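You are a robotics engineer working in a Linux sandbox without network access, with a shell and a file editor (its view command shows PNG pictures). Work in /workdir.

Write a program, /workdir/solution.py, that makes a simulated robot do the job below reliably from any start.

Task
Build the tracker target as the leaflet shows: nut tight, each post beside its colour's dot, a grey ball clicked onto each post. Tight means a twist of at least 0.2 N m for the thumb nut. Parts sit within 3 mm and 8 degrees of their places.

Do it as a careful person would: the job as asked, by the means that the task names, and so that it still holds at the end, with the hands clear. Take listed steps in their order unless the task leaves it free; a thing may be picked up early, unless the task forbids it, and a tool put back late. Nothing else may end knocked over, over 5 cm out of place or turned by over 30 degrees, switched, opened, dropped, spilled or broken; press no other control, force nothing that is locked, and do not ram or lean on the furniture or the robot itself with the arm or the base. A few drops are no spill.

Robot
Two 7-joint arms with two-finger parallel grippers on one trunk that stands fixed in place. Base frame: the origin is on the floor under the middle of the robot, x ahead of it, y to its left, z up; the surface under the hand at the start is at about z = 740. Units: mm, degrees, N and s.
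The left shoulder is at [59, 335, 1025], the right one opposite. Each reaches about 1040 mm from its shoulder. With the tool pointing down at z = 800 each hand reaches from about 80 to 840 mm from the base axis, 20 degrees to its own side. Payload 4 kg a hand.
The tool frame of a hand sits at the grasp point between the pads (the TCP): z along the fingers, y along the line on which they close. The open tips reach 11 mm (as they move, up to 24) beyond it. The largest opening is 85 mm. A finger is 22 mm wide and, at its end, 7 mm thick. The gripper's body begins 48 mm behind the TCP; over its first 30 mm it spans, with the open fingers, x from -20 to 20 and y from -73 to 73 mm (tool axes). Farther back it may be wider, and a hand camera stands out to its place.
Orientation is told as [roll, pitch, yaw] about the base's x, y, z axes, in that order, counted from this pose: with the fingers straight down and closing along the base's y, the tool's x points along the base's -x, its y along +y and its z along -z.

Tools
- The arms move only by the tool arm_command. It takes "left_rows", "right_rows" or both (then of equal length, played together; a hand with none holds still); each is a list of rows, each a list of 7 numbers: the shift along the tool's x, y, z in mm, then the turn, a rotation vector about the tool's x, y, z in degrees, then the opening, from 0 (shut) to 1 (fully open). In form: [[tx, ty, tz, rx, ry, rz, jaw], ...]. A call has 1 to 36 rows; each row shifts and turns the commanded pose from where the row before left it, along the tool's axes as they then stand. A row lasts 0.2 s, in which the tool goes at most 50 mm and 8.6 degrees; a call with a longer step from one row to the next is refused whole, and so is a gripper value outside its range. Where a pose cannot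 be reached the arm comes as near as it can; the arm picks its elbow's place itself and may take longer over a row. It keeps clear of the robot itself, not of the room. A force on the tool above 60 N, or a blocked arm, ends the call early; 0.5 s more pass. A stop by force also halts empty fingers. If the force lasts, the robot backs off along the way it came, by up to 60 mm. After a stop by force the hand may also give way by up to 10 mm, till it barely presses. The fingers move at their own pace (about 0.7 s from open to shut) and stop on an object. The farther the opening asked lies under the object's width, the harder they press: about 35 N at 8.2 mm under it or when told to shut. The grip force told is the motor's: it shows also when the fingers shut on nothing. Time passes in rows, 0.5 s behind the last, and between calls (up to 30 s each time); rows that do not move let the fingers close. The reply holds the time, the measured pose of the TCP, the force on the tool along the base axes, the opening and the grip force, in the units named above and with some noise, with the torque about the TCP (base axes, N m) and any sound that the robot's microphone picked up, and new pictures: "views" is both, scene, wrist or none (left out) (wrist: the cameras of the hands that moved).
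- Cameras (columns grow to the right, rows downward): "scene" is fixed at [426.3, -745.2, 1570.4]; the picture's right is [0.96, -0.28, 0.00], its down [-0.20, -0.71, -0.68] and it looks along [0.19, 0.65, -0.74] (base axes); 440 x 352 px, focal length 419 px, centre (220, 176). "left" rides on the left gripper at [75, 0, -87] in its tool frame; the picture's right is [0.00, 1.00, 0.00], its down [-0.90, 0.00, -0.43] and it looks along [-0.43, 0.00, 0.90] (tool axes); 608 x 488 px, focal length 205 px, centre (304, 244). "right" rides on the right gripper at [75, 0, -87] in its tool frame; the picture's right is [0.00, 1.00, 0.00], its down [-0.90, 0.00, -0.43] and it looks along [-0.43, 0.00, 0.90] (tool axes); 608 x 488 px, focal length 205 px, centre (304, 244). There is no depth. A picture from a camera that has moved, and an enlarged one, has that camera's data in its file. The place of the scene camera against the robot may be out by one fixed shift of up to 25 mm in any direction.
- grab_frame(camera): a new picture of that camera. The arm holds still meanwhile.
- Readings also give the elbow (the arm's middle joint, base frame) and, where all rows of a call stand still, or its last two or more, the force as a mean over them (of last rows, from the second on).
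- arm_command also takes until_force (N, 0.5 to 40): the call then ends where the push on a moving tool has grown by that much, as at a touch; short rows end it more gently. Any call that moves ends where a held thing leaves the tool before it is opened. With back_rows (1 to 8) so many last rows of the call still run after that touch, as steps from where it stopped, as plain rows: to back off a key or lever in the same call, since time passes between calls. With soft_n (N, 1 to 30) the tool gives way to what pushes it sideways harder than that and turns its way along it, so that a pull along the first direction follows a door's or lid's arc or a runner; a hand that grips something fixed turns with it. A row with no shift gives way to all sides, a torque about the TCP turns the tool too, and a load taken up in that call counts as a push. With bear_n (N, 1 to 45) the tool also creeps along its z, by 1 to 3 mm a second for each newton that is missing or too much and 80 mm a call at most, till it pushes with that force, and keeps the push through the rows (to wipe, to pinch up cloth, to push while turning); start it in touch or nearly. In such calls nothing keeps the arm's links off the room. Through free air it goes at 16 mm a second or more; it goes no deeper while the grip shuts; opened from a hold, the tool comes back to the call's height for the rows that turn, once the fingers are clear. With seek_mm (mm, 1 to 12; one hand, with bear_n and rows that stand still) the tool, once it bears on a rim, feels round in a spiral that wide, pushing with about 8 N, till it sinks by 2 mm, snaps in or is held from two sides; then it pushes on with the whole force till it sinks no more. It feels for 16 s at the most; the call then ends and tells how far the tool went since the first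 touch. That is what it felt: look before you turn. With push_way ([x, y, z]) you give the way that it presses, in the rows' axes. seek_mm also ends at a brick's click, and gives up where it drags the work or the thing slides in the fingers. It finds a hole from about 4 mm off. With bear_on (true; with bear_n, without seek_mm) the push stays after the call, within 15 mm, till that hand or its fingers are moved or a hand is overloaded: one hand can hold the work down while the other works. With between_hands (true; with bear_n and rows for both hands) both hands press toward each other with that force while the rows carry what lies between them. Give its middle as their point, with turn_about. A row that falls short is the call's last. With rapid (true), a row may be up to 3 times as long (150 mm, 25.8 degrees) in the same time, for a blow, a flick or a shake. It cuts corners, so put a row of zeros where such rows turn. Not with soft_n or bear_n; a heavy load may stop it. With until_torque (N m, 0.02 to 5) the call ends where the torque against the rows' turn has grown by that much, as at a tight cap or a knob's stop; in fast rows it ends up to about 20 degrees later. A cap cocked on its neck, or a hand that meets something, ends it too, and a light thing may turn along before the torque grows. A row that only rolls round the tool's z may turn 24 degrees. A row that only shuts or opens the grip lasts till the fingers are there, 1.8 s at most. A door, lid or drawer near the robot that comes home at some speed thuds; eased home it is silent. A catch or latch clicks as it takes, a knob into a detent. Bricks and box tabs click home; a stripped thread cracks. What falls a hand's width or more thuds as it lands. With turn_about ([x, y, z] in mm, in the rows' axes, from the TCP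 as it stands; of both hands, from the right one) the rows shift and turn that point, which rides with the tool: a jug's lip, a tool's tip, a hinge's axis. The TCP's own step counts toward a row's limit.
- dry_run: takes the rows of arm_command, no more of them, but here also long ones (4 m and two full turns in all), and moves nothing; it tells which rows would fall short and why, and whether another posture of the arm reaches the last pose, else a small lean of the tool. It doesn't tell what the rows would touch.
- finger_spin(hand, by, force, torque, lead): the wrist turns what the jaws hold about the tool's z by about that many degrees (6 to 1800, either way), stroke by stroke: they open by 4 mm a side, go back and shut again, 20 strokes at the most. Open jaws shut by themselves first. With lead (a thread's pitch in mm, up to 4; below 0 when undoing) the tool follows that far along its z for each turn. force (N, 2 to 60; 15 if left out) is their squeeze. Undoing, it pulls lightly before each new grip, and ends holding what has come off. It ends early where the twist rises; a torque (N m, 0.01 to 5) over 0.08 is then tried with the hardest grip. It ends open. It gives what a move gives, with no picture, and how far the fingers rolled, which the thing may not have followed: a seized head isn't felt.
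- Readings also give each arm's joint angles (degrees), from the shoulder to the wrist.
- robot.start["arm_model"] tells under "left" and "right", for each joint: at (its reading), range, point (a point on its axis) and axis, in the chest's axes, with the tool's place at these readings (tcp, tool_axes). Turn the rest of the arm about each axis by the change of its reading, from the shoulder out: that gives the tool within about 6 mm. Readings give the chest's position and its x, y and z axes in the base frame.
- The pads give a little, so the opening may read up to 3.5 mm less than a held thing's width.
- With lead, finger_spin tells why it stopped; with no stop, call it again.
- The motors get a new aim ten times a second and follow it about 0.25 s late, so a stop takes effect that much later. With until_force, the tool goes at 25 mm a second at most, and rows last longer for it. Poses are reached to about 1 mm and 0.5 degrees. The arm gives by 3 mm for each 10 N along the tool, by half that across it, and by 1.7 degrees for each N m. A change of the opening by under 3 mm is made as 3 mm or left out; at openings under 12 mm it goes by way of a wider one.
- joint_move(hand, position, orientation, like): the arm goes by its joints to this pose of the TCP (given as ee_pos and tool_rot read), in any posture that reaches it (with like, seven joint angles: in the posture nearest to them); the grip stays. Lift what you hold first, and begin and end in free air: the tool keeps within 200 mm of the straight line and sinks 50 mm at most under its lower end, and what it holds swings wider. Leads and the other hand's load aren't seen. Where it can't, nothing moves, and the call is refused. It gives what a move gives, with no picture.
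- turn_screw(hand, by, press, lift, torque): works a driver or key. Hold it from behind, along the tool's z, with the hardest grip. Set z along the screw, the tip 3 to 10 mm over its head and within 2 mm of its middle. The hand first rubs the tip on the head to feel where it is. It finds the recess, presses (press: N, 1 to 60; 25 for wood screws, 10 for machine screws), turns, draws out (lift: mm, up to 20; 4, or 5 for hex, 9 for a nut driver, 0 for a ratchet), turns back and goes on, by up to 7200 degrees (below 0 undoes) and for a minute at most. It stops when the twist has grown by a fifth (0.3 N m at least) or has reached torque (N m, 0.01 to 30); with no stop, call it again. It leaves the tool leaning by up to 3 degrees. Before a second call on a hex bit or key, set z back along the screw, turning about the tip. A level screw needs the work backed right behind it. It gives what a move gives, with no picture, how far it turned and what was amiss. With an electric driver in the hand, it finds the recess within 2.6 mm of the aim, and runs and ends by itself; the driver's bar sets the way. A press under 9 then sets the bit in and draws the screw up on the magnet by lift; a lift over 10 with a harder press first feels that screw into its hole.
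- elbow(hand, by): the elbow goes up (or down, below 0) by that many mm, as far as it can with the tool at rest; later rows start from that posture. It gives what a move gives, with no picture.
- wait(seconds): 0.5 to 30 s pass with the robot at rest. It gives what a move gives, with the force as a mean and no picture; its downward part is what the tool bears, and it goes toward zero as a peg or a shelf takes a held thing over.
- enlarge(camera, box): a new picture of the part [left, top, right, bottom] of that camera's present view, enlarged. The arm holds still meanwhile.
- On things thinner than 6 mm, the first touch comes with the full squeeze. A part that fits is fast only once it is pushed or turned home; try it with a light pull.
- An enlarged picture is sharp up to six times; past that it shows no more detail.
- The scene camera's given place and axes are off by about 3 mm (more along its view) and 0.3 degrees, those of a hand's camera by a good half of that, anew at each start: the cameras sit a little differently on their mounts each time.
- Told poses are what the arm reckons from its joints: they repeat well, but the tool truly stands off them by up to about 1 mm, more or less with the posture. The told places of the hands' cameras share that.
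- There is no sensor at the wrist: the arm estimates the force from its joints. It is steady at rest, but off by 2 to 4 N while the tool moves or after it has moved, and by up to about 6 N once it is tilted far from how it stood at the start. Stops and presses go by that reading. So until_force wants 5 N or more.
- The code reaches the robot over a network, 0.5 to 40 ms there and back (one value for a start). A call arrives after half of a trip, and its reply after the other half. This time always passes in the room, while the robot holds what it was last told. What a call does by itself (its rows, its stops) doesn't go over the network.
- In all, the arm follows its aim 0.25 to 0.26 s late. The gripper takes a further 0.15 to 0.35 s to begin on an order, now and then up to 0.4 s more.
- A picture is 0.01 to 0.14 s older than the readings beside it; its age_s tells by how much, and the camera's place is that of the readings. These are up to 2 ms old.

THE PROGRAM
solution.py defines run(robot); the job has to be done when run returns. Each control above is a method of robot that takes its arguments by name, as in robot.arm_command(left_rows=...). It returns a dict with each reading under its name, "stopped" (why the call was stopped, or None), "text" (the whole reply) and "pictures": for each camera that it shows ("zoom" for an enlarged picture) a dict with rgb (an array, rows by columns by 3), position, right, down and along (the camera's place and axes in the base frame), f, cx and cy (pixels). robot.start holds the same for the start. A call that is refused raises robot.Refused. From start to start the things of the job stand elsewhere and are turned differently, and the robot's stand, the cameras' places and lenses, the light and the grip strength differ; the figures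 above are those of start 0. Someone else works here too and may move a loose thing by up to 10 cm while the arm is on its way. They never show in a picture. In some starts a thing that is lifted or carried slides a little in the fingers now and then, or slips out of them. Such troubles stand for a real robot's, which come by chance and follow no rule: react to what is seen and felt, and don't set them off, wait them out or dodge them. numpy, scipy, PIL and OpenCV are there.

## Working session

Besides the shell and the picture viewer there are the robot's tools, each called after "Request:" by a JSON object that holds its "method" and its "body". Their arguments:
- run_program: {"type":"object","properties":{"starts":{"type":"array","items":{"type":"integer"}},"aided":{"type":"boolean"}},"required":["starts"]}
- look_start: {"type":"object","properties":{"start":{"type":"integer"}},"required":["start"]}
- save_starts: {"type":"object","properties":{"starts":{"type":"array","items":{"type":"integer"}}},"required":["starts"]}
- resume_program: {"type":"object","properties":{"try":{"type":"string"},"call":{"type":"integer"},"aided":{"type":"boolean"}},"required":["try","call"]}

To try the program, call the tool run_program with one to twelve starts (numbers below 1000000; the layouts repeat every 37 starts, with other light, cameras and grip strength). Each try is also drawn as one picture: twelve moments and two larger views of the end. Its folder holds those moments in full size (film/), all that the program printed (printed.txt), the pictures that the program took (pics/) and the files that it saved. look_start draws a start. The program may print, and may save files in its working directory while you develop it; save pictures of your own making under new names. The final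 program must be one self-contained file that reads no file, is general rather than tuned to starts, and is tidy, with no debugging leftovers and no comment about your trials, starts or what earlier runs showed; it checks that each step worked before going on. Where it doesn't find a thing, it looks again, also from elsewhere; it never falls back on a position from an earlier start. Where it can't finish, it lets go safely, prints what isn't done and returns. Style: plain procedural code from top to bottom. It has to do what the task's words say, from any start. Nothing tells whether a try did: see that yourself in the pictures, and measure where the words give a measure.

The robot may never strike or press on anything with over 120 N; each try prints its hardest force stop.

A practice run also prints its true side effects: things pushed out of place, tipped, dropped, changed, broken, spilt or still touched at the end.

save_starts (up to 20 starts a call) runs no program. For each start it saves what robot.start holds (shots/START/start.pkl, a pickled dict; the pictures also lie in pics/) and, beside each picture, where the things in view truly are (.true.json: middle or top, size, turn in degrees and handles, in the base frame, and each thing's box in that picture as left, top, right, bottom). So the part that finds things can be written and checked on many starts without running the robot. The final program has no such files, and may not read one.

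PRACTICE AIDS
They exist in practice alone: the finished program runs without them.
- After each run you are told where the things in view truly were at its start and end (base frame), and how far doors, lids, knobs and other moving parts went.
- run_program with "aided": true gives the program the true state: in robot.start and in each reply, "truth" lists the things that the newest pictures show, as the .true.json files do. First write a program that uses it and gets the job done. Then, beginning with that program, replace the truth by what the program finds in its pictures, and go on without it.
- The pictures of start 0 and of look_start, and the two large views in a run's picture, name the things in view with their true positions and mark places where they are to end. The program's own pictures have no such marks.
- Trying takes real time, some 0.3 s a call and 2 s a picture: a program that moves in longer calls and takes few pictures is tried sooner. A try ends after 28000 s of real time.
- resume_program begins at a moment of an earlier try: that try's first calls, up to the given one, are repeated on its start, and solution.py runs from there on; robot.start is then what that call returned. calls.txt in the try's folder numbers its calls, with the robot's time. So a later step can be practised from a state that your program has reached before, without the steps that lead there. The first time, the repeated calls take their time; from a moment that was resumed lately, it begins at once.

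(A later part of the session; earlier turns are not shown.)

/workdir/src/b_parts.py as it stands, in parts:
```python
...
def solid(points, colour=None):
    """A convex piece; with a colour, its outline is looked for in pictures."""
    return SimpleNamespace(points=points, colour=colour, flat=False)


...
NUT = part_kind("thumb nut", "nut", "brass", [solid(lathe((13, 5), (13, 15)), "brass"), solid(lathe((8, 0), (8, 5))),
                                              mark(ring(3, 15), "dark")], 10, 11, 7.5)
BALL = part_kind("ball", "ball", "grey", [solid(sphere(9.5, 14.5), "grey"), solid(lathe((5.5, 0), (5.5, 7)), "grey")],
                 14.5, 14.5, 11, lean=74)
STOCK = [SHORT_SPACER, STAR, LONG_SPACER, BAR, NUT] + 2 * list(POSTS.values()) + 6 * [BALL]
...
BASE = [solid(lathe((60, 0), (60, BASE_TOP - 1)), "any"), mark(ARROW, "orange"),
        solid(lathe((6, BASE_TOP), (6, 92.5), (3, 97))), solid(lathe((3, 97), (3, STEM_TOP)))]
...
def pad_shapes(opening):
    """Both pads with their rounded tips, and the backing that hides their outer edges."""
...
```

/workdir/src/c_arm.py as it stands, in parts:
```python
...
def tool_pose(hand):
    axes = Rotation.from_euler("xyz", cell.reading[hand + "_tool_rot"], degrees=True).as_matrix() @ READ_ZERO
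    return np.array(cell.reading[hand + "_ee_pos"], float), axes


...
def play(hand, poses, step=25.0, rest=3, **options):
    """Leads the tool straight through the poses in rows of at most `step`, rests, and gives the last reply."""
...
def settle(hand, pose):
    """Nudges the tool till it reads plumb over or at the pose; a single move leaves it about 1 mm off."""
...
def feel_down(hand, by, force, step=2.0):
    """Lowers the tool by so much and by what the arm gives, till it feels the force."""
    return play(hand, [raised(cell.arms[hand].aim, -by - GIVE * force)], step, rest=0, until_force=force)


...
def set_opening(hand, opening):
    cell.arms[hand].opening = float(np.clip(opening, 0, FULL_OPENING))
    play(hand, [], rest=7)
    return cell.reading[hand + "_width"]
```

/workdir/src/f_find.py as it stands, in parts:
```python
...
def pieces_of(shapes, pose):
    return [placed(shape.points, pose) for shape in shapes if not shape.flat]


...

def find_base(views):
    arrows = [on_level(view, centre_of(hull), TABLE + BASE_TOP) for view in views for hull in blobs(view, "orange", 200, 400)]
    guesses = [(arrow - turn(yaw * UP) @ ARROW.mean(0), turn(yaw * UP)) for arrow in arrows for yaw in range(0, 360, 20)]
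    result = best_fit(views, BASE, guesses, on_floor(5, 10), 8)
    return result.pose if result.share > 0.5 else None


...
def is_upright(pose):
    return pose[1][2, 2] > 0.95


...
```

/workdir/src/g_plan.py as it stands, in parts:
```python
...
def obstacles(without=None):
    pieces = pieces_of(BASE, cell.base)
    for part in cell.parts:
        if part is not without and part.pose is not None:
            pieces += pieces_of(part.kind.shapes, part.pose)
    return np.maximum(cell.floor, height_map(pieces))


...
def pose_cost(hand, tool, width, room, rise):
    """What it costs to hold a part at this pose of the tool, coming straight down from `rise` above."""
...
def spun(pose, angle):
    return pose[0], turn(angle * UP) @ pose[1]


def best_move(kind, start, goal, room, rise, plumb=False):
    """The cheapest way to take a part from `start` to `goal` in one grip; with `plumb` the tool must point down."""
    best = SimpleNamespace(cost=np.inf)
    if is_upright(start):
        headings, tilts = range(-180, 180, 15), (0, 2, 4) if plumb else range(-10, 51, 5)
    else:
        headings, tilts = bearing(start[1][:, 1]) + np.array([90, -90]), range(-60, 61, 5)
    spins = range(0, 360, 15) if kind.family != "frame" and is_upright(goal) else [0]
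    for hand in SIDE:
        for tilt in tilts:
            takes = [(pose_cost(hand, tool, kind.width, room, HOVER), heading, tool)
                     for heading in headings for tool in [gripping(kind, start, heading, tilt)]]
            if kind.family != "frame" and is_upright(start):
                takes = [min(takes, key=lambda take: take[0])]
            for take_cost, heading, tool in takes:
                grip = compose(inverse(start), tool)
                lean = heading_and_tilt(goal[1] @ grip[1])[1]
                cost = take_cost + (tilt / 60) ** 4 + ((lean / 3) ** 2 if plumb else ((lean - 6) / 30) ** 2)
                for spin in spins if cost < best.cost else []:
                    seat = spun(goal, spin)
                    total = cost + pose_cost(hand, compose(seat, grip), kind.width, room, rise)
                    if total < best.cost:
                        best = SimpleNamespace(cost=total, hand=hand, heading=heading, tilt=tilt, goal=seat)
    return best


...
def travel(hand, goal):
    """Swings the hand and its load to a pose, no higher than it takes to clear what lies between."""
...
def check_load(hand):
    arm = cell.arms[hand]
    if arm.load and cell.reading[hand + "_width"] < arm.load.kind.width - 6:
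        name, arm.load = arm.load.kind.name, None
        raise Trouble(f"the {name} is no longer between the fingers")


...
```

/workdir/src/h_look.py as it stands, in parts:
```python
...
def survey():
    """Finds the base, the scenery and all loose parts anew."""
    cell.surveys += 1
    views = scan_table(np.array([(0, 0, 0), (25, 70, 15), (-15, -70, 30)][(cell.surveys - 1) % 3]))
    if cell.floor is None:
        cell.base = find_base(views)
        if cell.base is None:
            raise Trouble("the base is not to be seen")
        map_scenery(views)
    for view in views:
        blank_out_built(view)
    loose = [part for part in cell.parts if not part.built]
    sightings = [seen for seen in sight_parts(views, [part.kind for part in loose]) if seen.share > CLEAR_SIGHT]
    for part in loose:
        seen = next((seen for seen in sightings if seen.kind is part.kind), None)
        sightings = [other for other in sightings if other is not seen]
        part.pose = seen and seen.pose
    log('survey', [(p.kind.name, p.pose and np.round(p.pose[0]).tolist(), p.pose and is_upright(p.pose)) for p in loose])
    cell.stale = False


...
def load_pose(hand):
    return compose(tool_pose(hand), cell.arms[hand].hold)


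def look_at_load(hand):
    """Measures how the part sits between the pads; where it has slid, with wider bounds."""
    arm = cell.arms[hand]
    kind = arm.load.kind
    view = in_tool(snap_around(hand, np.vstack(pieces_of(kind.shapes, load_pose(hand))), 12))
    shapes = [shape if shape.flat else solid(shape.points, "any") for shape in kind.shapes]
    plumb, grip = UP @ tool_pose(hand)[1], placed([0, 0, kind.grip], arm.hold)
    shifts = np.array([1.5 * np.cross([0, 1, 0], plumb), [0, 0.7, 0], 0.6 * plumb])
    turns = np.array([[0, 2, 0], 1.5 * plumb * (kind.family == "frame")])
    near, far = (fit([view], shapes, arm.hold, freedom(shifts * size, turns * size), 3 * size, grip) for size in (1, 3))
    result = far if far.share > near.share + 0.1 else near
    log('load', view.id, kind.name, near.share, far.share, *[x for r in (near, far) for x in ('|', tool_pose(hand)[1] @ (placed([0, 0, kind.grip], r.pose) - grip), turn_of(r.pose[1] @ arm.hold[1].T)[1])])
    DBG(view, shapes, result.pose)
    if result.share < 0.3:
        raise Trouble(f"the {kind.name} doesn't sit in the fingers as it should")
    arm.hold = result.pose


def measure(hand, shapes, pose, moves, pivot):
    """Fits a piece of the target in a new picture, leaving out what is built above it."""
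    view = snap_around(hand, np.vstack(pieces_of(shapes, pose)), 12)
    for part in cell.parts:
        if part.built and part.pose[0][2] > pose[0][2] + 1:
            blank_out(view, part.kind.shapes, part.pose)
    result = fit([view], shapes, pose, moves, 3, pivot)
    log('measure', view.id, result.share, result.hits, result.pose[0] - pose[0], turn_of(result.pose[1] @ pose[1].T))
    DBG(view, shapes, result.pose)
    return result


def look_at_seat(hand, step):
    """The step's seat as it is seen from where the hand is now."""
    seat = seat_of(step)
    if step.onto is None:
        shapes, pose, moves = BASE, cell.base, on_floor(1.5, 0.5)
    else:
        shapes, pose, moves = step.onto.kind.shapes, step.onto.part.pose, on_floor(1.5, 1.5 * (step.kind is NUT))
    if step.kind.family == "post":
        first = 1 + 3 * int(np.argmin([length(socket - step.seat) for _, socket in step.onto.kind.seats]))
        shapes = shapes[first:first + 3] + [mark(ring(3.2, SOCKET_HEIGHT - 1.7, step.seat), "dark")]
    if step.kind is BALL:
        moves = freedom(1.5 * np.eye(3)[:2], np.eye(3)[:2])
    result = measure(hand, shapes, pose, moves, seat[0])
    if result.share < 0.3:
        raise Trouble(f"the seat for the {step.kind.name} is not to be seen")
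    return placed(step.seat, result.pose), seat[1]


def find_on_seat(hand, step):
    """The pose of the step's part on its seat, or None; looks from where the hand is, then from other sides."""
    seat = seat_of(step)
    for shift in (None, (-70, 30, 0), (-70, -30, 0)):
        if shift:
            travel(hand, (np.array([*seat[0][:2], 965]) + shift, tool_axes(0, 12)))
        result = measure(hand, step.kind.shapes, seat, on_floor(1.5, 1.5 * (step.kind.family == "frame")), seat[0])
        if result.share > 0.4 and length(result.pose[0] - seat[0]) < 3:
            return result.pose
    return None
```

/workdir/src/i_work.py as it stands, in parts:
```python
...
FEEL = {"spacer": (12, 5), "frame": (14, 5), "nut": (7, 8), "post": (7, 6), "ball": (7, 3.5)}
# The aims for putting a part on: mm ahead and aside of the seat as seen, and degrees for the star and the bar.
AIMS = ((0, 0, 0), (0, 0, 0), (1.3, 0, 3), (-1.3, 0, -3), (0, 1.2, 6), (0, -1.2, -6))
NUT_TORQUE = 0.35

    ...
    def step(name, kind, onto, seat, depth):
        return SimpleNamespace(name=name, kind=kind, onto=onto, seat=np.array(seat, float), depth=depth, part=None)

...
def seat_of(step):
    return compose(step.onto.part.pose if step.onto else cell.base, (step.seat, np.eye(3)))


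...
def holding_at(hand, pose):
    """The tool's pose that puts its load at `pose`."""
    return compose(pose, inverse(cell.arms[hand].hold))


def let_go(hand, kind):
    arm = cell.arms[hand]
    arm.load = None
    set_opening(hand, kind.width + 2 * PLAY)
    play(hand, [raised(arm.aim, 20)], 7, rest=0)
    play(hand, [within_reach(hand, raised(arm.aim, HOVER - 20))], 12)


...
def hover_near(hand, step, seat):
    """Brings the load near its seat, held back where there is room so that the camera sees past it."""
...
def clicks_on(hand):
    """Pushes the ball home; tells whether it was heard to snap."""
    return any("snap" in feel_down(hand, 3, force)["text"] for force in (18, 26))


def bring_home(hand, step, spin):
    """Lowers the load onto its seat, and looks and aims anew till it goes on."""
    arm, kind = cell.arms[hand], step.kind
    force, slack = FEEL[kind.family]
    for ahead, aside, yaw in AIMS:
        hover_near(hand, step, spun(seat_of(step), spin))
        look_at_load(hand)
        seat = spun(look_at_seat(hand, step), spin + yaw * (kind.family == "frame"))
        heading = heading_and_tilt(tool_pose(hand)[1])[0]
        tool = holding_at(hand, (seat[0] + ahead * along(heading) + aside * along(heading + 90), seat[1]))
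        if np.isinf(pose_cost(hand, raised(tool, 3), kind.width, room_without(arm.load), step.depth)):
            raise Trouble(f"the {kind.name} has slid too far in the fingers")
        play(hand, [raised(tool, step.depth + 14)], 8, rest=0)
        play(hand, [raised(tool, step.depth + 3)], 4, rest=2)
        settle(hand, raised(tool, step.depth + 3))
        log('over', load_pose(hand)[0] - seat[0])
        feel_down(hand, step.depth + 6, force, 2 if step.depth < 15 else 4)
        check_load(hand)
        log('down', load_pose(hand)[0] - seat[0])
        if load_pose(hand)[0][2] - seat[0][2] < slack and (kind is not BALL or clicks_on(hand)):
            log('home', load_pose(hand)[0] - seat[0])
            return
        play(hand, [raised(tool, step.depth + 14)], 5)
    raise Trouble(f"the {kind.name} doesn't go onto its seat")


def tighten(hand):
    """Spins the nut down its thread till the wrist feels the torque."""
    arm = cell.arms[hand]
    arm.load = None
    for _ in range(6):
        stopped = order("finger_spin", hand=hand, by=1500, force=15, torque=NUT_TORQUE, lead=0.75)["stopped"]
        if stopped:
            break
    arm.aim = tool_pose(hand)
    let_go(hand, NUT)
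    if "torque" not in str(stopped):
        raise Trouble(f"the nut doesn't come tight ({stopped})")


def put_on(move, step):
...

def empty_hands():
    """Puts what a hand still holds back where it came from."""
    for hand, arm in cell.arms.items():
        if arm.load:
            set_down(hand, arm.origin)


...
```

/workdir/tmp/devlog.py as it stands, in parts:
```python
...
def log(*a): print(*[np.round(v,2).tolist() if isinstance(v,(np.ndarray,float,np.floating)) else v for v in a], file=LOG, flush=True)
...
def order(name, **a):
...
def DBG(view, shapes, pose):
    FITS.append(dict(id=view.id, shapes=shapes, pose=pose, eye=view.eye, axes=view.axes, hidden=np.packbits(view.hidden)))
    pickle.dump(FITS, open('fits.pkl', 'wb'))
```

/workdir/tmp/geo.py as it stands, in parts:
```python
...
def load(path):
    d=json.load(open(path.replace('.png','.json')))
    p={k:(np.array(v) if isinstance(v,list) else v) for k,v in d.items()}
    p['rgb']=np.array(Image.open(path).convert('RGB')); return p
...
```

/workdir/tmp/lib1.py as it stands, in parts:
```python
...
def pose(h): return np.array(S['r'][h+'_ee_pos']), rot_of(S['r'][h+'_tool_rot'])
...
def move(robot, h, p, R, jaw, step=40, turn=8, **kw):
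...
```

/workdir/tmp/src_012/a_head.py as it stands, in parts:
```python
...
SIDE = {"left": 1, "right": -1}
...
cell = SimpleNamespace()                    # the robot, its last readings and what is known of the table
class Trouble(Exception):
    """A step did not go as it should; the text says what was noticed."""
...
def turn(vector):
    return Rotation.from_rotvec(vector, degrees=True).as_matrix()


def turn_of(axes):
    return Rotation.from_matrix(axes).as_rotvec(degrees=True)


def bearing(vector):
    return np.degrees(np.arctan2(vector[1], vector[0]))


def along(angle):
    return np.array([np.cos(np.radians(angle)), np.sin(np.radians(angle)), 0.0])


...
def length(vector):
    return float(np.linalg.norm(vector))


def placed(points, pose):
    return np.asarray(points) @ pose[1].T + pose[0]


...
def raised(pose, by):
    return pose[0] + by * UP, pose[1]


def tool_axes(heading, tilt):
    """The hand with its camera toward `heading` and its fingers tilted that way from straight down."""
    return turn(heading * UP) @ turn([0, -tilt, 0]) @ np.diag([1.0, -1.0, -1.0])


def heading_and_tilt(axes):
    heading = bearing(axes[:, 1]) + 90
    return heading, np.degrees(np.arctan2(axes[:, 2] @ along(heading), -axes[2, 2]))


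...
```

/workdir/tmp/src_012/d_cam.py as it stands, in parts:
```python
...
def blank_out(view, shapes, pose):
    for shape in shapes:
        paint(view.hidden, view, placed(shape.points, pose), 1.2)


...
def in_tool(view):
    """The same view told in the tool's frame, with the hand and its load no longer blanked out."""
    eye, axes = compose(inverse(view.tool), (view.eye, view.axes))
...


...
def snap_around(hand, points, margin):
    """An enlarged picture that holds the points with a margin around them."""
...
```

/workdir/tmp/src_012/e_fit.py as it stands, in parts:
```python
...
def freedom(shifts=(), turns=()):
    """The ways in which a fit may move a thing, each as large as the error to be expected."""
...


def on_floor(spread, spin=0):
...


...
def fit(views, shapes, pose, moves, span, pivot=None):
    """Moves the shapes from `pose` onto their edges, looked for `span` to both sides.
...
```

View /workdir/tmp/a.png

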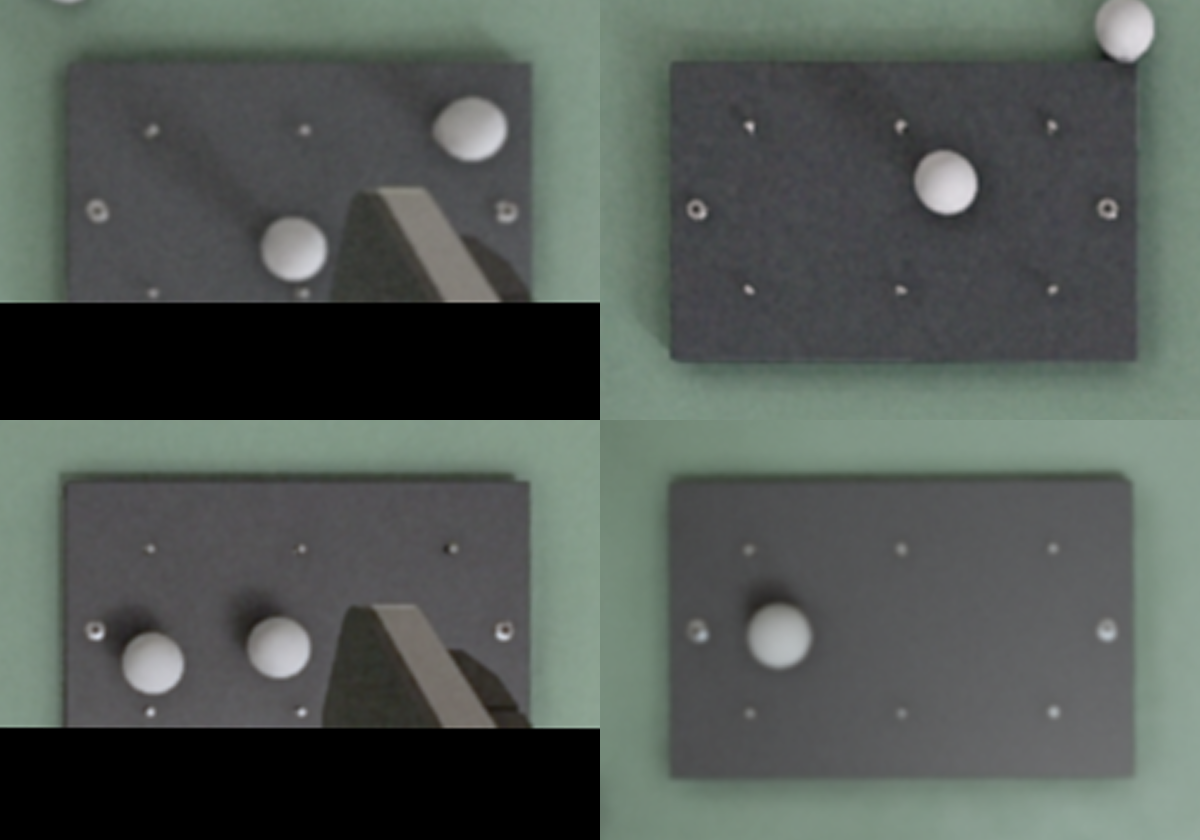

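```bash
cd /workdir && cat > tmp/ed.py <<'E'
def sub(f,a,b):
    f='/workdir/src/'+f; s=open(f).read(); assert s.count(a)==1,(f,a,s.count(a)); open(f,'w').write(s.replace(a,b))
def cut(f,a,b,new):
    f='/workdir/src/'+f; s=open(f).read(); i=s.index(a); j=s.index(b,i) if b else len(s); open(f,'w').write(s[:i]+new+s[j:])
E
python - <<'E'
exec(open('tmp/ed.py').read())
sub('b_parts.py','14.5, 14.5, 11, lean=74','14.5, 14.5, 7, lean=74')
sub('f_find.py','''    return result.pose if result.share > 0.5 else None
''','''    if result.share < 0.5:
        raise Trouble("the base is not to be seen")
    singly = [fit([view], BASE, result.pose, on_floor(3, 5), 4) for view in views]
    return result.pose[0], max(singly, key=lambda single: single.hits).pose[1]
''')
sub('f_find.py','def find_base(views):\n','def find_base(views):\n    """The base\'s pose; its turn is taken from the one best picture, since the cameras never quite agree."""\n')
sub('h_look.py','''        if cell.base is None:
            raise Trouble("the base is not to be seen")
''','')
cut('h_look.py','def look_at_load(','def measure(','''def look_at_load(hand):
    """Measures how the part sits between the pads, which hide and dent its sides; it may have slid."""
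    arm = cell.arms[hand]
    kind = arm.load.kind
    view = in_tool(snap_around(hand, np.vstack(pieces_of(kind.shapes, load_pose(hand))), 12))
    blank_out(view, pad_shapes(view.opening)[::2], (np.zeros(3), np.eye(3)))
    shapes = [shape if shape.flat else solid(shape.points, "any") for shape in kind.shapes]
    grip = placed([0, 0, kind.grip], arm.hold)
    shifts, turns = np.diag([1.2, 0.7, 1.2]), np.array([[0, 1.5, 0], 1.5 * arm.hold[1][:, 2] * (kind.family == "frame")])
    near, far = (fit([view], shapes, arm.hold, freedom(shifts * size, turns * size), 3 * size, grip) for size in (1, 3))
    result = far if far.share > near.share + 0.15 else near
    log('load', view.id, kind.name, near.share, far.share, *[x for r in (near, far) for x in ('|', tool_pose(hand)[1] @ (placed([0, 0, kind.grip], r.pose) - grip), turn_of(r.pose[1] @ arm.hold[1].T)[1])])
    DBG(view, shapes, result.pose)
    if result.share < 0.3:
        raise Trouble(f"the {kind.name} doesn't sit in the fingers as it should")
    arm.hold = result.pose


''')
sub('h_look.py','result = fit([view], shapes, pose, moves, 3, pivot)','result = fit([view], shapes, pose, moves, 4, pivot)')
sub('h_look.py','on_floor(1.5, 0.5)','on_floor(2, 0.2)')
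sub('h_look.py','on_floor(1.5, 1.5 * (step.kind is NUT))','on_floor(2, 1.5 * (step.kind is NUT))')
sub('h_look.py','freedom(1.5 * np.eye(3)[:2], np.eye(3)[:2])','freedom(2 * np.eye(3)[:2], np.eye(3)[:2])')
cut('h_look.py','def find_on_seat(',None,'''def find_on_seat(hand, kind, seat):
    """The pose of a part on this seat, or None; looks from where the hand is, then from other sides."""
    for shift in (None, (-70, 30, 0), (-70, -30, 0)):
        if shift:
            travel(hand, (np.array([*seat[0][:2], 965]) + shift, tool_axes(0, 12)))
        result = measure(hand, kind.shapes, seat, on_floor(2, 1.5 * (kind.family == "frame")), seat[0])
        if result.share > 0.33 and length(result.pose[0] - seat[0]) < 4:
            return result.pose
    return None


''')
sub('g_plan.py','''        headings, tilts = bearing(start[1][:, 1]) + np.array([90, -90]), range(-60, 61, 5)
''','''        skews = (0, 15, -15, 30, -30) if kind is BALL and not is_upright(goal) else [0]
        headings, tilts = bearing(start[1][:, 1]) + np.add.outer((90, -90), skews).ravel(), range(-60, 61, 5)
''')
sub('i_work.py','''# The aims for putting a part on: mm ahead and aside of the seat as seen, and degrees for the star and the bar.
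AIMS = ((0, 0, 0), (0, 0, 0), (1.3, 0, 3), (-1.3, 0, -3), (0, 1.2, 6), (0, -1.2, -6))
''','''AIMS = ((0, 0), (0, 0), (1.3, 0), (-1.3, 0), (0, 1.2), (0, -1.2))       # ahead and aside of the seat as it is seen
''')
cut('i_work.py','def bring_home(','def empty_hands(','''def bring_home(hand, step, spin):
    """Lowers the load onto its seat, and looks and aims anew till it goes on. Gives the seat as it was seen."""
    arm, kind = cell.arms[hand], step.kind
    force, slack = FEEL[kind.family]
    for ahead, aside in AIMS:
        hover_near(hand, step, spun(seat_of(step), spin))
        look_at_load(hand)
        seat = look_at_seat(hand, step)
        heading = heading_and_tilt(tool_pose(hand)[1])[0]
        tool = holding_at(hand, spun((seat[0] + ahead * along(heading) + aside * along(heading + 90), seat[1]), spin))
        if np.isinf(pose_cost(hand, raised(tool, 3), kind.width, [(obstacles(), np.inf)], 0)):
            raise Trouble(f"the {kind.name} has slid too far in the fingers")
        play(hand, [raised(tool, step.depth + 14)], 8, rest=0)
        play(hand, [raised(tool, step.depth + 3)], 4, rest=2)
        settle(hand, raised(tool, step.depth + 3))
        log('over', load_pose(hand)[0] - seat[0])
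        feel_down(hand, step.depth + 6, force, 2 if step.depth < 15 else 4)
        check_load(hand)
        log('down', load_pose(hand)[0] - seat[0])
        if load_pose(hand)[0][2] - seat[0][2] < slack and (kind is not BALL or clicks_on(hand)):
            return seat
        log('RETRY')
        play(hand, [raised(tool, step.depth + 14)], 5)
    raise Trouble(f"the {kind.name} doesn't go onto its seat")


def tighten(hand):
    """Spins the nut down its thread till the wrist feels the torque."""
    arm = cell.arms[hand]
    arm.load, top = None, tool_pose(hand)[0][2]
    for _ in range(6):
        stopped = order("finger_spin", hand=hand, by=1500, force=15, torque=NUT_TORQUE, lead=0.75)["stopped"]
        if stopped:
            break
    arm.aim = tool_pose(hand)
    sunk = top - arm.aim[0][2]
    log('nut', sunk, stopped)
    let_go(hand, NUT)
    if "torque" not in str(stopped) or sunk < 1.5:
        raise Trouble(f"the nut doesn't come tight ({stopped})")


def put_on(move, step):
    hand, part = move.hand, move.part
    seat = bring_home(hand, step, turn_of(move.goal[1] @ seat_of(step)[1].T)[2])
    if part.kind is NUT:
        tighten(hand)
    else:
        let_go(hand, part.kind)
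    part.pose, part.built = seat, True
    part.pose = find_on_seat(hand, part.kind, seat)
    if part.pose is None:
        part.built = False
        raise Trouble(f"the {part.kind.name} is not to be seen on its seat")
    step.part = part


''')
E
grep -n "finge " runs/014_start0/log.txt | cut -c1-330; cat > tmp/x1.py <<'E'
def run(robot):
    cell.robot, cell.reading = robot, robot.start
    h='right'
    log(list(robot.start.keys()), robot.Refused)
    cell.arms={k:SimpleNamespace(aim=tool_pose(k),opening=37.,lens=np.zeros(3),gains=None,load=None,hold=None) for k in SIDE}
    arm=cell.arms[h]
    set_opening(h,0); log(cell.reading[h+'_wrist_torque'])
    for i in range(10):
        play(h,[(arm.aim[0],arm.aim[1]@turn([0,0,2]))],rest=2); log('tq',cell.reading[h+'_wrist_torque'])
    for i in range(18):
        play(h,[(arm.aim[0],arm.aim[1]@turn([0,0,-2]))],rest=2); log('tq',cell.reading[h+'_wrist_torque'])
    set_opening(h,37)
    for t in (0.35,0.6,1.0):
        r=order("finger_spin", hand=h, by=200, force=15, torque=t, lead=0.75)
E
tmp/mk.sh tmp/x1.py
```

```text
170:  174 finge r 373.6 [724.2, -94.4, 872.5] -145.6 -3.5 F [1.4, 0.2, 1.7] w 36.4 0.0 [25, 62, 22, 35, -19, 80, -158] {'by': 1500, 'force': 15, 'torque': 0.35, 'lead': 0.75} ['fingers rolled: 880.0', 'strokes: 6']
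171:  175 finge r 433.1 [723.6, -94.8, 871.8] -146.0 -3.5 F [1.0, -0.5, 0.9] w 37.2 0.0 [26, 62, 23, 36, -20, 79, -158] {'by': 1500, 'force': 15, 'torque': 0.35, 'lead': 0.75} ['fingers rolled: 720.0', 'strokes: 5']
172:  176 finge r 492.6 [723.9, -94.4, 870.4] -146.6 -4.0 F [0.7, -0.4, 0.5] w 36.4 0.0 [26, 62, 24, 37, -20, 78, -158] {'by': 1500, 'force': 15, 'torque': 0.35, 'lead': 0.75} ['fingers rolled: 720.0', 'strokes: 5']
173:  177 finge r 516.9 [724.2, -94.7, 871.2] 45.2 2.9 F [0.1, 0.6, -0.2] w 36.4 0.1 [18, 62, -6, 34, 7, 79, 23] {'by': 1500, 'force': 15, 'torque': 0.35, 'lead': 0.75} ['STOP:the twist at the wrist rose to the torque asked for', 'fingers rolled: 41.0', 'strokes: 2']
1324 solution.py
```

```bash
cd /workdir; ls; ls src tmp runs; wc -l src/*; cat tmp/mk.sh tmp/cfg.py tmp/x1.py
```

```text
__pycache__
pics
runs
shots
solution.py
src
start0
tmp
runs:
002_start1
004_start0
005_start0
006_start0
007_start0
008_start2
008_start4
008_start9
009_start22
009_start24
009_start9
010_start0
010_start13
010_start16
010_start22
010_start24
010_start33
010_start34
010_start36
010_start8
010_start9
011_start22
012_start22
012_start8
013_start8
014_start0
014_start16
014_start2

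src:
a_head.py
b_parts.py
c_arm.py
d_cam.py
e_fit.py
f_find.py
g_plan.py
h_look.py
i_work.py

tmp:
a.png
b.png
bundle.py
cal.pkl
cfg.py
devlog.py
dims.py
ed.py
geo.py
grid.py
lg.sh
lib0.py
lib1.py
m0.png
m12.png
m24.png
mk.sh
mont.py
off.py
r1.py
slides.py
sol_012.py
src_012
t.py
t2.py
t_plan.py
t_survey.py
tr.py
truth.py
x1.py
   99 src/a_head.py
   97 src/b_parts.py
  114 src/c_arm.py
  100 src/d_cam.py
   93 src/e_fit.py
  212 src/f_find.py
  214 src/g_plan.py
  147 src/h_look.py
  200 src/i_work.py
 1276 total
#!/bin/bash
# usage: mk.sh runfile  -> dev build with logging
cd /workdir; cat src/[a-y]_*.py tmp/devlog.py "$@" > solution.py; python -m py_compile solution.py && wc -l solution.py
LIMIT=17
def run(robot):
    cell.robot, cell.reading = robot, robot.start
    h='right'
    log(list(robot.start.keys()), robot.Refused)
    cell.arms={k:SimpleNamespace(aim=tool_pose(k),opening=37.,lens=np.zeros(3),gains=None,load=None,hold=None) for k in SIDE}
    arm=cell.arms[h]
    set_opening(h,0); log(cell.reading[h+'_wrist_torque'])
    for i in range(10):
        play(h,[(arm.aim[0],arm.aim[1]@turn([0,0,2]))],rest=2); log('tq',cell.reading[h+'_wrist_torque'])
    for i in range(18):
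        play(h,[(arm.aim[0],arm.aim[1]@turn([0,0,-2]))],rest=2); log('tq',cell.reading[h+'_wrist_torque'])
    set_opening(h,37)
    for t in (0.35,0.6,1.0):
        r=order("finger_spin", hand=h, by=200, force=15, torque=t, lead=0.75)
```

```bash
cd /workdir; cat src/a_head.py src/b_parts.py src/c_arm.py src/d_cam.py
```

```text
"""Builds the tracker target: spacers, star and bar onto the stem, nut tight, six posts, six balls.

Lengths are in mm, angles in degrees, forces in N. A pose is a pair (place, axes) in the base frame.
"""
from functools import cache
from types import SimpleNamespace

import cv2
import numpy as np
from scipy.ndimage import gaussian_filter1d
from scipy.spatial.transform import Rotation

TABLE = 740.0
UP = np.array([0.0, 0.0, 1.0])
SIDE = {"left": 1, "right": -1}
FULL_OPENING = 85.0
READ_ZERO = np.diag([-1.0, 1.0, -1.0])      # the tool's axes where its orientation reads [0, 0, 0]

cell = SimpleNamespace()                    # the robot, its last readings and what is known of the table


class Trouble(Exception):
    """A step did not go as it should; the text says what was noticed."""


# ---------------------------------------------------------------- geometry

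def turn(vector):
    return Rotation.from_rotvec(vector, degrees=True).as_matrix()


def turn_of(axes):
    return Rotation.from_matrix(axes).as_rotvec(degrees=True)


def bearing(vector):
    return np.degrees(np.arctan2(vector[1], vector[0]))


def along(angle):
    return np.array([np.cos(np.radians(angle)), np.sin(np.radians(angle)), 0.0])


def wrap(angle):
    return (angle + 180) % 360 - 180


def length(vector):
    return float(np.linalg.norm(vector))


def placed(points, pose):
    return np.asarray(points) @ pose[1].T + pose[0]


def compose(outer, inner):
    return placed(inner[0], outer), outer[1] @ inner[1]


def inverse(pose):
    return -pose[1].T @ pose[0], pose[1].T


def raised(pose, by):
    return pose[0] + by * UP, pose[1]


def tool_axes(heading, tilt):
    """The hand with its camera toward `heading` and its fingers tilted that way from straight down."""
    return turn(heading * UP) @ turn([0, -tilt, 0]) @ np.diag([1.0, -1.0, -1.0])


def heading_and_tilt(axes):
    heading = bearing(axes[:, 1]) + 90
    return heading, np.degrees(np.arctan2(axes[:, 2] @ along(heading), -axes[2, 2]))


def ring(radius, z, at=(0, 0)):
    angles = np.linspace(0, 2 * np.pi, 40, endpoint=False)
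    return np.c_[at[0] + radius * np.cos(angles), at[1] + radius * np.sin(angles), np.full(40, z)]


def lathe(*profile, at=(0, 0)):
    return np.vstack([ring(radius, z, at) for radius, z in profile])


def sphere(radius, z):
    return lathe(*[(radius * np.sin(a), z + radius * np.cos(a)) for a in np.linspace(0.08, np.pi - 0.08, 20)])


def block(xs, ys, zs, spacing=1e9):
    """The corners of a box, or with `spacing` a grid of points all over its faces."""
    ticks = [np.linspace(a, b, max(2, int(np.ceil(abs(b - a) / spacing)) + 1)) for a, b in (xs, ys, zs)]
    grid = np.stack(np.meshgrid(*ticks, indexing="ij"), -1)
    outer = np.ones(grid.shape[:3], bool)
    outer[1:-1, 1:-1, 1:-1] = False
    return grid[outer]


# ---------------------------------------------------------------- shapes of things

DOT_HEIGHT, SOCKET_HEIGHT = 7.0, 14.0


def solid(points, colour=None):
    """A convex piece; with a colour, its outline is looked for in pictures."""
    return SimpleNamespace(points=points, colour=colour, flat=False)


def mark(points, colour):
    """A patch on an upper face."""
    return SimpleNamespace(points=points, colour=colour, flat=True)


def part_kind(name, family, colour, shapes, middle, grip, bite, lean=90, **more):
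    """A kind of part, with its foot at the origin and its axis along z.

    `middle` and `grip` are the heights of its body's middle and of the point to hold, `bite` is how far the pads
    reach below that point, and `lean` is the tilt of its axis when it lies on its side.
    """
    height = max(shape.points[:, 2].max() for shape in shapes)
    return SimpleNamespace(name=name, family=family, colour=colour, shapes=shapes, middle=middle, grip=grip, bite=bite,
                           lean=lean, height=round(height), width=round(2 * shapes[0].points[:, 0].max()), **more)


def spacer_kind(name, height):
    shapes = [solid(lathe((11, 0), (11, height))), mark(ring(10.9, height - 0.3), "light"),
              mark(ring(6.4, height - 0.4), "dark")]
    return part_kind(name, "spacer", "light", shapes, height / 2, height - 5, 11)


def post_kind(colour, body):
    top = 10 + body
    shapes = [solid(lathe((5.9, 10), (5.9, top - 2), (4.9, top)), colour), solid(lathe((2, 0), (2.9, 1), (2.9, 10)), "any"),
              solid(lathe((1.5, top), (1.5, top + 5.5), (1, top + 6)), "any")]
    return part_kind(colour + " post", "post", colour, shapes, 10 + body / 2, top - 8, 13)


def frame_kind(name, sockets):
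    """Sockets are (colour of the dot, bearing, radius); the flat of the hub's hole faces -x."""
    shapes, dots, seats = [solid(lathe((14.3, 0), (14.9, 1), (14.9, 15), (14.3, 16)), "dark")], [], []
    for colour, angle, radius in sockets:
        seats.append((colour, radius * along(angle) + SOCKET_HEIGHT * UP))
        dots.append((colour, (radius - 17) * along(angle) + DOT_HEIGHT * UP))
        shapes += [solid(lathe((8.5, 0), (8.9, 1), (8.9, SOCKET_HEIGHT - 0.5), (8.5, SOCKET_HEIGHT), at=seats[-1][1]), "dark"),
                   solid(block((0, radius), (-5.8, 5.8), (0, DOT_HEIGHT)) @ turn(angle * UP).T, "dark"),
                   mark(ring(5, DOT_HEIGHT, dots[-1][1]), colour)]
    return part_kind(name, "frame", "dark", shapes, 8, 15, 6.7, dots=dict(dots), seats=seats)


SHORT_SPACER, LONG_SPACER = spacer_kind("short spacer", 20), spacer_kind("long spacer", 30)
POSTS = {colour: post_kind(colour, body) for colour, body in (("red", 25), ("blue", 45), ("green", 65))}
STAR = frame_kind("star", [("red", 115, 86), ("blue", -130, 66), ("blue", 50, 72), ("green", -65, 82)])
BAR = frame_kind("bar", [("red", 172.5, 52), ("green", -5, 58)])
NUT = part_kind("thumb nut", "nut", "brass", [solid(lathe((13, 5), (13, 15)), "brass"), solid(lathe((8, 0), (8, 5))),
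                                              mark(ring(3, 15), "dark")], 10, 11, 7.5)
BALL = part_kind("ball", "ball", "grey", [solid(sphere(9.5, 14.5), "grey"), solid(lathe((5.5, 0), (5.5, 7)), "grey")],
                 14.5, 14.5, 7, lean=74)
STOCK = [SHORT_SPACER, STAR, LONG_SPACER, BAR, NUT] + 2 * list(POSTS.values()) + 6 * [BALL]

BASE_TOP, STEM_TOP = 16.0, 109.0
ARROW = np.array([[-52.7, 0, BASE_TOP], [-31, 13.6, BASE_TOP], [-31, -13.6, BASE_TOP]])
BASE = [solid(lathe((60, 0), (60, BASE_TOP - 1)), "any"), mark(ARROW, "orange"),
        solid(lathe((6, BASE_TOP), (6, 92.5), (3, 97))), solid(lathe((3, 97), (3, STEM_TOP)))]
PLATE = np.array([100.0, 160.0])            # the size of the post rack and of the ball tray
RACK_TOP, RACK_HOLES, TRAY_TOP = 14.0, 4.0, 8.0


def finger_tip(opening):
    """How far the tips reach beyond the TCP."""
    return 24.3 - 0.96 * (57.15 - np.sqrt(57.15 ** 2 - (opening / 2 - 5) ** 2))


def gripper_boxes(opening):
    """The hand as boxes in its tool frame: first what rides on the fingers, then its body."""
    half, tip = opening / 2, finger_tip(opening)
    finger = [((-11, 11), (half, half + 7), (tip - 37, tip)), ((-11, 11), (half, half + 13), (tip - 40, tip - 6)),
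              ((-19.5, 19.5), (half + 2, half + 14), (tip - 52, tip - 42)),
              ((-14, 14), (half + 7, half + 30), (tip - 60, tip - 40)), ((-14, 14), (20, max(half + 30, 66)), (-85, -48))]
    body = [((-20, 20), (-45, 45), (-100, -48)), ((-38, 38), (-38, 38), (-160, -98)),
            ((-56, -31), (-20, 20), (-120, -83)), ((36, 98), (-22, 22), (-170, -83)), ((-55, 55), (-55, 55), (-330, -160))]
    return finger + [(xs, (-ys[1], -ys[0]), zs) for xs, ys, zs in finger] + body


def pad_shapes(opening):
    """Both pads with their rounded tips, and the backing that hides their outer edges."""
    half, tip = opening / 2, finger_tip(opening)
    arc = ring(5, 0)[:, :2]
    face = np.vstack([arc + [-6, tip - 5], arc + [6, tip - 5], [[-11, tip - 37.3], [11, tip - 37.3]]])
    shapes = []
    for side in (1, -1):
        shapes.append(solid(np.vstack([np.insert(face, 1, side * y, 1) for y in (half, half + 7)]), "dark"))
        shapes.append(solid(block((-11, 11), (side * (half + 1), side * (half + 30)), (tip - 60, tip - 8))))
    return shapes


# ---------------------------------------------------------------- arms

GIVE = 1.5          # mm by which the arm may give for each N


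def order(name, **arguments):
    try:
        reply = getattr(cell.robot, name)(**arguments)
    except cell.robot.Refused as refusal:
        raise Trouble(f"{name} was refused ({refusal})") from None
    if "left_ee_pos" in reply:
        cell.reading = reply
    return reply


def tool_pose(hand):
    axes = Rotation.from_euler("xyz", cell.reading[hand + "_tool_rot"], degrees=True).as_matrix() @ READ_ZERO
    return np.array(cell.reading[hand + "_ee_pos"], float), axes


def measure_arm(hand):
    model = cell.reading["arm_model"][hand]
    joints = np.array(model["point"])
    return SimpleNamespace(
        shoulder=joints[1] @ np.array(cell.reading["chest axes"]) + cell.reading["chest position"],
        upper=length(joints[3] - joints[1]), fore=length(joints[5] - joints[3]), hand=length(model["tcp"] - joints[5]),
        aim=tool_pose(hand), opening=FULL_OPENING, lens=np.zeros(3), gains=None, load=None, hold=None,
        origin=None)


def arm_bearing(hand, pose):
    arm = cell.arms[hand]
    return bearing(pose[0] - arm.hand * pose[1][:, 2] - arm.shoulder)


def strain(hand, pose):
    """How awkward a pose is for the arm: 0 if easy, infinite if out of reach."""
    arm = cell.arms[hand]
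    wrist = pose[0] - arm.hand * pose[1][:, 2]
    span = length(wrist - arm.shoulder)
    spare = arm.upper + arm.fore - span
    heading, tilt = heading_and_tilt(pose[1])
    swing = abs(wrap(heading - arm_bearing(hand, pose)))
    if spare < 5 or span < 285 or wrist[0] < 190 or swing > 135 or SIDE[hand] * pose[0][1] < -260:
        return np.inf
    out = (wrist - arm.shoulder) / span
    down = (out[2] * out - UP) / length(out[2] * out - UP)
    fold = np.arccos((arm.fore ** 2 + span ** 2 - arm.upper ** 2) / (2 * arm.fore * span))
    bend = np.degrees(np.arccos((np.cos(fold) * out + np.sin(fold) * down) @ pose[1][:, 2]))
    if bend > 105:
        return np.inf
    sideways = abs(np.sin(np.radians(tilt))) * min(swing, 90) / 30
    return (max(0, 1 - spare / 40) + max(0, 350 - span) / 60 + max(0, 15 - bend) / 30 + (swing / 130) ** 2
            + sideways ** 2)


def play(hand, poses, step=25.0, rest=3, **options):
    """Leads the tool straight through the poses in rows of at most `step`, rests, and gives the last reply."""
    arm = cell.arms[hand]
    place, axes = arm.aim
    rows = []
    for next_place, next_axes in poses:
        spin = turn_of(axes.T @ next_axes)
        count = int(max(1, np.ceil(length(next_place - place) / step), np.ceil(length(spin) / 8)))
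        for _ in range(count):
            rows.append([*(axes.T @ (next_place - place) / count), *(spin / count)])
            axes = axes @ turn(spin / count)
        place = next_place
    rows = np.insert(np.array(rows + rest * [[0.0] * 6]), 6, arm.opening / FULL_OPENING, 1)
    arm.aim = place, axes
    for batch in np.array_split(rows, int(np.ceil(len(rows) / 36))):
        reply = order("arm_command", **{hand + "_rows": batch.tolist()}, **options)
        if reply["stopped"]:
            arm.aim = tool_pose(hand)
            break
    return reply


def settle(hand, pose):
    """Nudges the tool till it reads plumb over or at the pose; a single move leaves it about 1 mm off."""
    for _ in range(4):
        if length((tool_pose(hand)[0] - pose[0])[:2]) < 0.5:
            break
        cell.arms[hand].aim = tool_pose(hand)
        play(hand, [pose], rest=2)


def feel_down(hand, by, force, step=2.0):
    """Lowers the tool by so much and by what the arm gives, till it feels the force."""
    return play(hand, [raised(cell.arms[hand].aim, -by - GIVE * force)], step, rest=0, until_force=force)


def is_at(hand, pose):
    place, axes = tool_pose(hand)
    return length(place - pose[0]) < 4 and length(turn_of(axes.T @ pose[1])) < 2


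def swing_to(hand, pose):
    """Goes to a pose in free air by the joints, and so untangles the arm."""
    direction = arm_bearing(hand, pose)
    roll = wrap(heading_and_tilt(pose[1])[0] - direction)
    like = [-SIDE[hand] * direction, 35, 0, 85, 0, 55, -SIDE[hand] * roll]
    orientation = Rotation.from_matrix(pose[1] @ READ_ZERO).as_euler("xyz", degrees=True)
    order("joint_move", hand=hand, position=pose[0].tolist(), orientation=orientation.tolist(),
          like=[float(angle) for angle in like])
    cell.arms[hand].aim = pose if is_at(hand, pose) else tool_pose(hand)


def set_opening(hand, opening):
    cell.arms[hand].opening = float(np.clip(opening, 0, FULL_OPENING))
    play(hand, [], rest=7)
    return cell.reading[hand + "_width"]


# ---------------------------------------------------------------- cameras

LENS = np.array([75.0, 0.0, -87.5])         # the hand camera's nominal place and axes in the tool frame
LENS_AXES = np.array([[0.0, 1.0, 0.0], [-0.9026, 0.0, -0.4305], [-0.4305, 0.0, 0.9026]]).T
TABLE_TINT = np.array([0.77, 1.0, 0.82])


def project(view, points):
    seen = (np.asarray(points) - view.eye) @ view.axes
    return seen[..., :2] / np.maximum(seen[..., 2:], 1.0) * view.focal + view.centre


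def on_level(view, pixel, z):
    ray = view.axes @ [*((pixel - view.centre) / view.focal), 1.0]
    return view.eye + ray * (z - view.eye[2]) / min(ray[2], -1e-3)


def scale_at(view, point):
    """Pixels to a millimetre."""
    return view.focal / max((point - view.eye) @ view.axes[:, 2], 1.0)


def colour_maps(rgb):
    """For each colour a picture that is about 1 on things of that colour and about 0 around them."""
    r, g, b = cv2.split(rgb + 0.04)
    total = r + g + b
    greenness = (g - (r + b) / 2) / total
    neutral = np.clip(1 - greenness / 0.075, 0, 1) * np.clip(1.5 - abs(r - b) / total / 0.12, 0, 1)
    return {"red": (r - 1.5 * g + 0.5 * b) / total / 0.55, "blue": (b - np.maximum(r, g)) / total / 0.22,
            "green": (greenness - 0.05) / 0.24 - 3 * np.maximum(r - b, 0) / total,
            "brass": (np.minimum(r, g) - b) / total / 0.28, "orange": (r - b) / total / 0.55,
            "grey": neutral * np.clip(total - 1.1, 0, 1), "light": np.minimum(r, b) - 0.65, "dark": -np.log(g),
            "any": cv2.merge([np.log(total), 10 * greenness, 3 * (r - b) / total]),
            "table": (greenness > 0.028) & (greenness < 0.14) & (abs(r - b) < 0.12 * total) & (total > 1)}


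def make_view(hand, picture):
    """A picture with its colours evened out by the table's, and the camera's calibrated place."""
    arm = cell.arms[hand]
    rgb = cv2.GaussianBlur(np.asarray(picture["rgb"], np.float32), (0, 0), 0.8)
    pixels = rgb[::4, ::4].reshape(-1, 3) + 1
    greenness = pixels[:, 1] / np.sqrt(pixels[:, 0] * pixels[:, 2])
    table = pixels[(greenness > 1.15) & (greenness < 1.6) & (pixels[:, 1] > 35)]
    if len(table) > 0.1 * len(pixels) or arm.gains is None:
        arm.gains = TABLE_TINT / np.median(table if len(table) else pixels, axis=0)
    tool, opening = tool_pose(hand), cell.reading[hand + "_width"]
    view = SimpleNamespace(
        rgb=rgb * arm.gains.astype(np.float32), eye=np.asarray(picture["position"]) + tool[1] @ arm.lens,
        axes=np.column_stack([picture["right"], picture["down"], picture["along"]]), focal=picture["f"],
        centre=np.array([picture["cx"], picture["cy"]]) - 0.5, hand=hand, tool=tool, opening=opening,
        hidden=np.zeros(rgb.shape[:2], np.uint8))
    view.maps = colour_maps(view.rgb)
    for box in gripper_boxes(opening)[:-3]:
        paint(view.hidden, view, placed(block(*box), tool), 1.5)
    if arm.load:
        blank_out(view, arm.load.kind.shapes, compose(tool, arm.hold))
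    return view


def paint(mask, view, points, margin):
    """Marks in the mask what a convex piece covers, with a margin."""
    hull = np.rint(cv2.convexHull(np.clip(project(view, points), -9000, 9000).astype(np.float32))).astype(np.int32)
    cv2.fillConvexPoly(mask, hull, 1)
    cv2.polylines(mask, [hull], True, 1, int(np.clip(2 * margin * scale_at(view, np.mean(points, axis=0)), 1, 40)))


def blank_out(view, shapes, pose):
    for shape in shapes:
        paint(view.hidden, view, placed(shape.points, pose), 1.2)


def is_shown(view, pixels, border=4):
    last = np.array(view.hidden.shape[::-1]) - 1
    column, row = np.moveaxis(np.clip(pixels, 0, last).astype(int), -1, 0)
    return ((pixels >= border) & (pixels <= last - border)).all(-1) & (view.hidden[row, column] == 0)


def in_tool(view):
    """The same view told in the tool's frame, with the hand and its load no longer blanked out."""
    eye, axes = compose(inverse(view.tool), (view.eye, view.axes))
    return SimpleNamespace(**{**vars(view), "eye": eye, "axes": axes, "hidden": np.zeros_like(view.hidden)})


def snap(hand, box):
    return make_view(hand, order("enlarge", camera=hand, box=[int(edge) for edge in box])["pictures"]["zoom"])


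def snap_around(hand, points, margin):
    """An enlarged picture that holds the points with a margin around them."""
    whole = cell.robot.start["pictures"][hand]
    size = np.array(whole["rgb"].shape[1::-1])
    place, axes = tool_pose(hand)
    view = SimpleNamespace(eye=place + axes @ LENS, axes=axes @ LENS_AXES, focal=whole["f"], centre=size / 2)
    pixels = project(view, points)
    need = np.ptp(pixels, axis=0) + 2 * margin * scale_at(view, np.mean(points, axis=0))
    half = size * np.clip(max(need / size), 1 / 6, 1) / 2
    middle = np.clip((pixels.min(0) + pixels.max(0)) / 2, half, size - half)
    return snap(hand, [*(middle - half), *(middle + half)])
```

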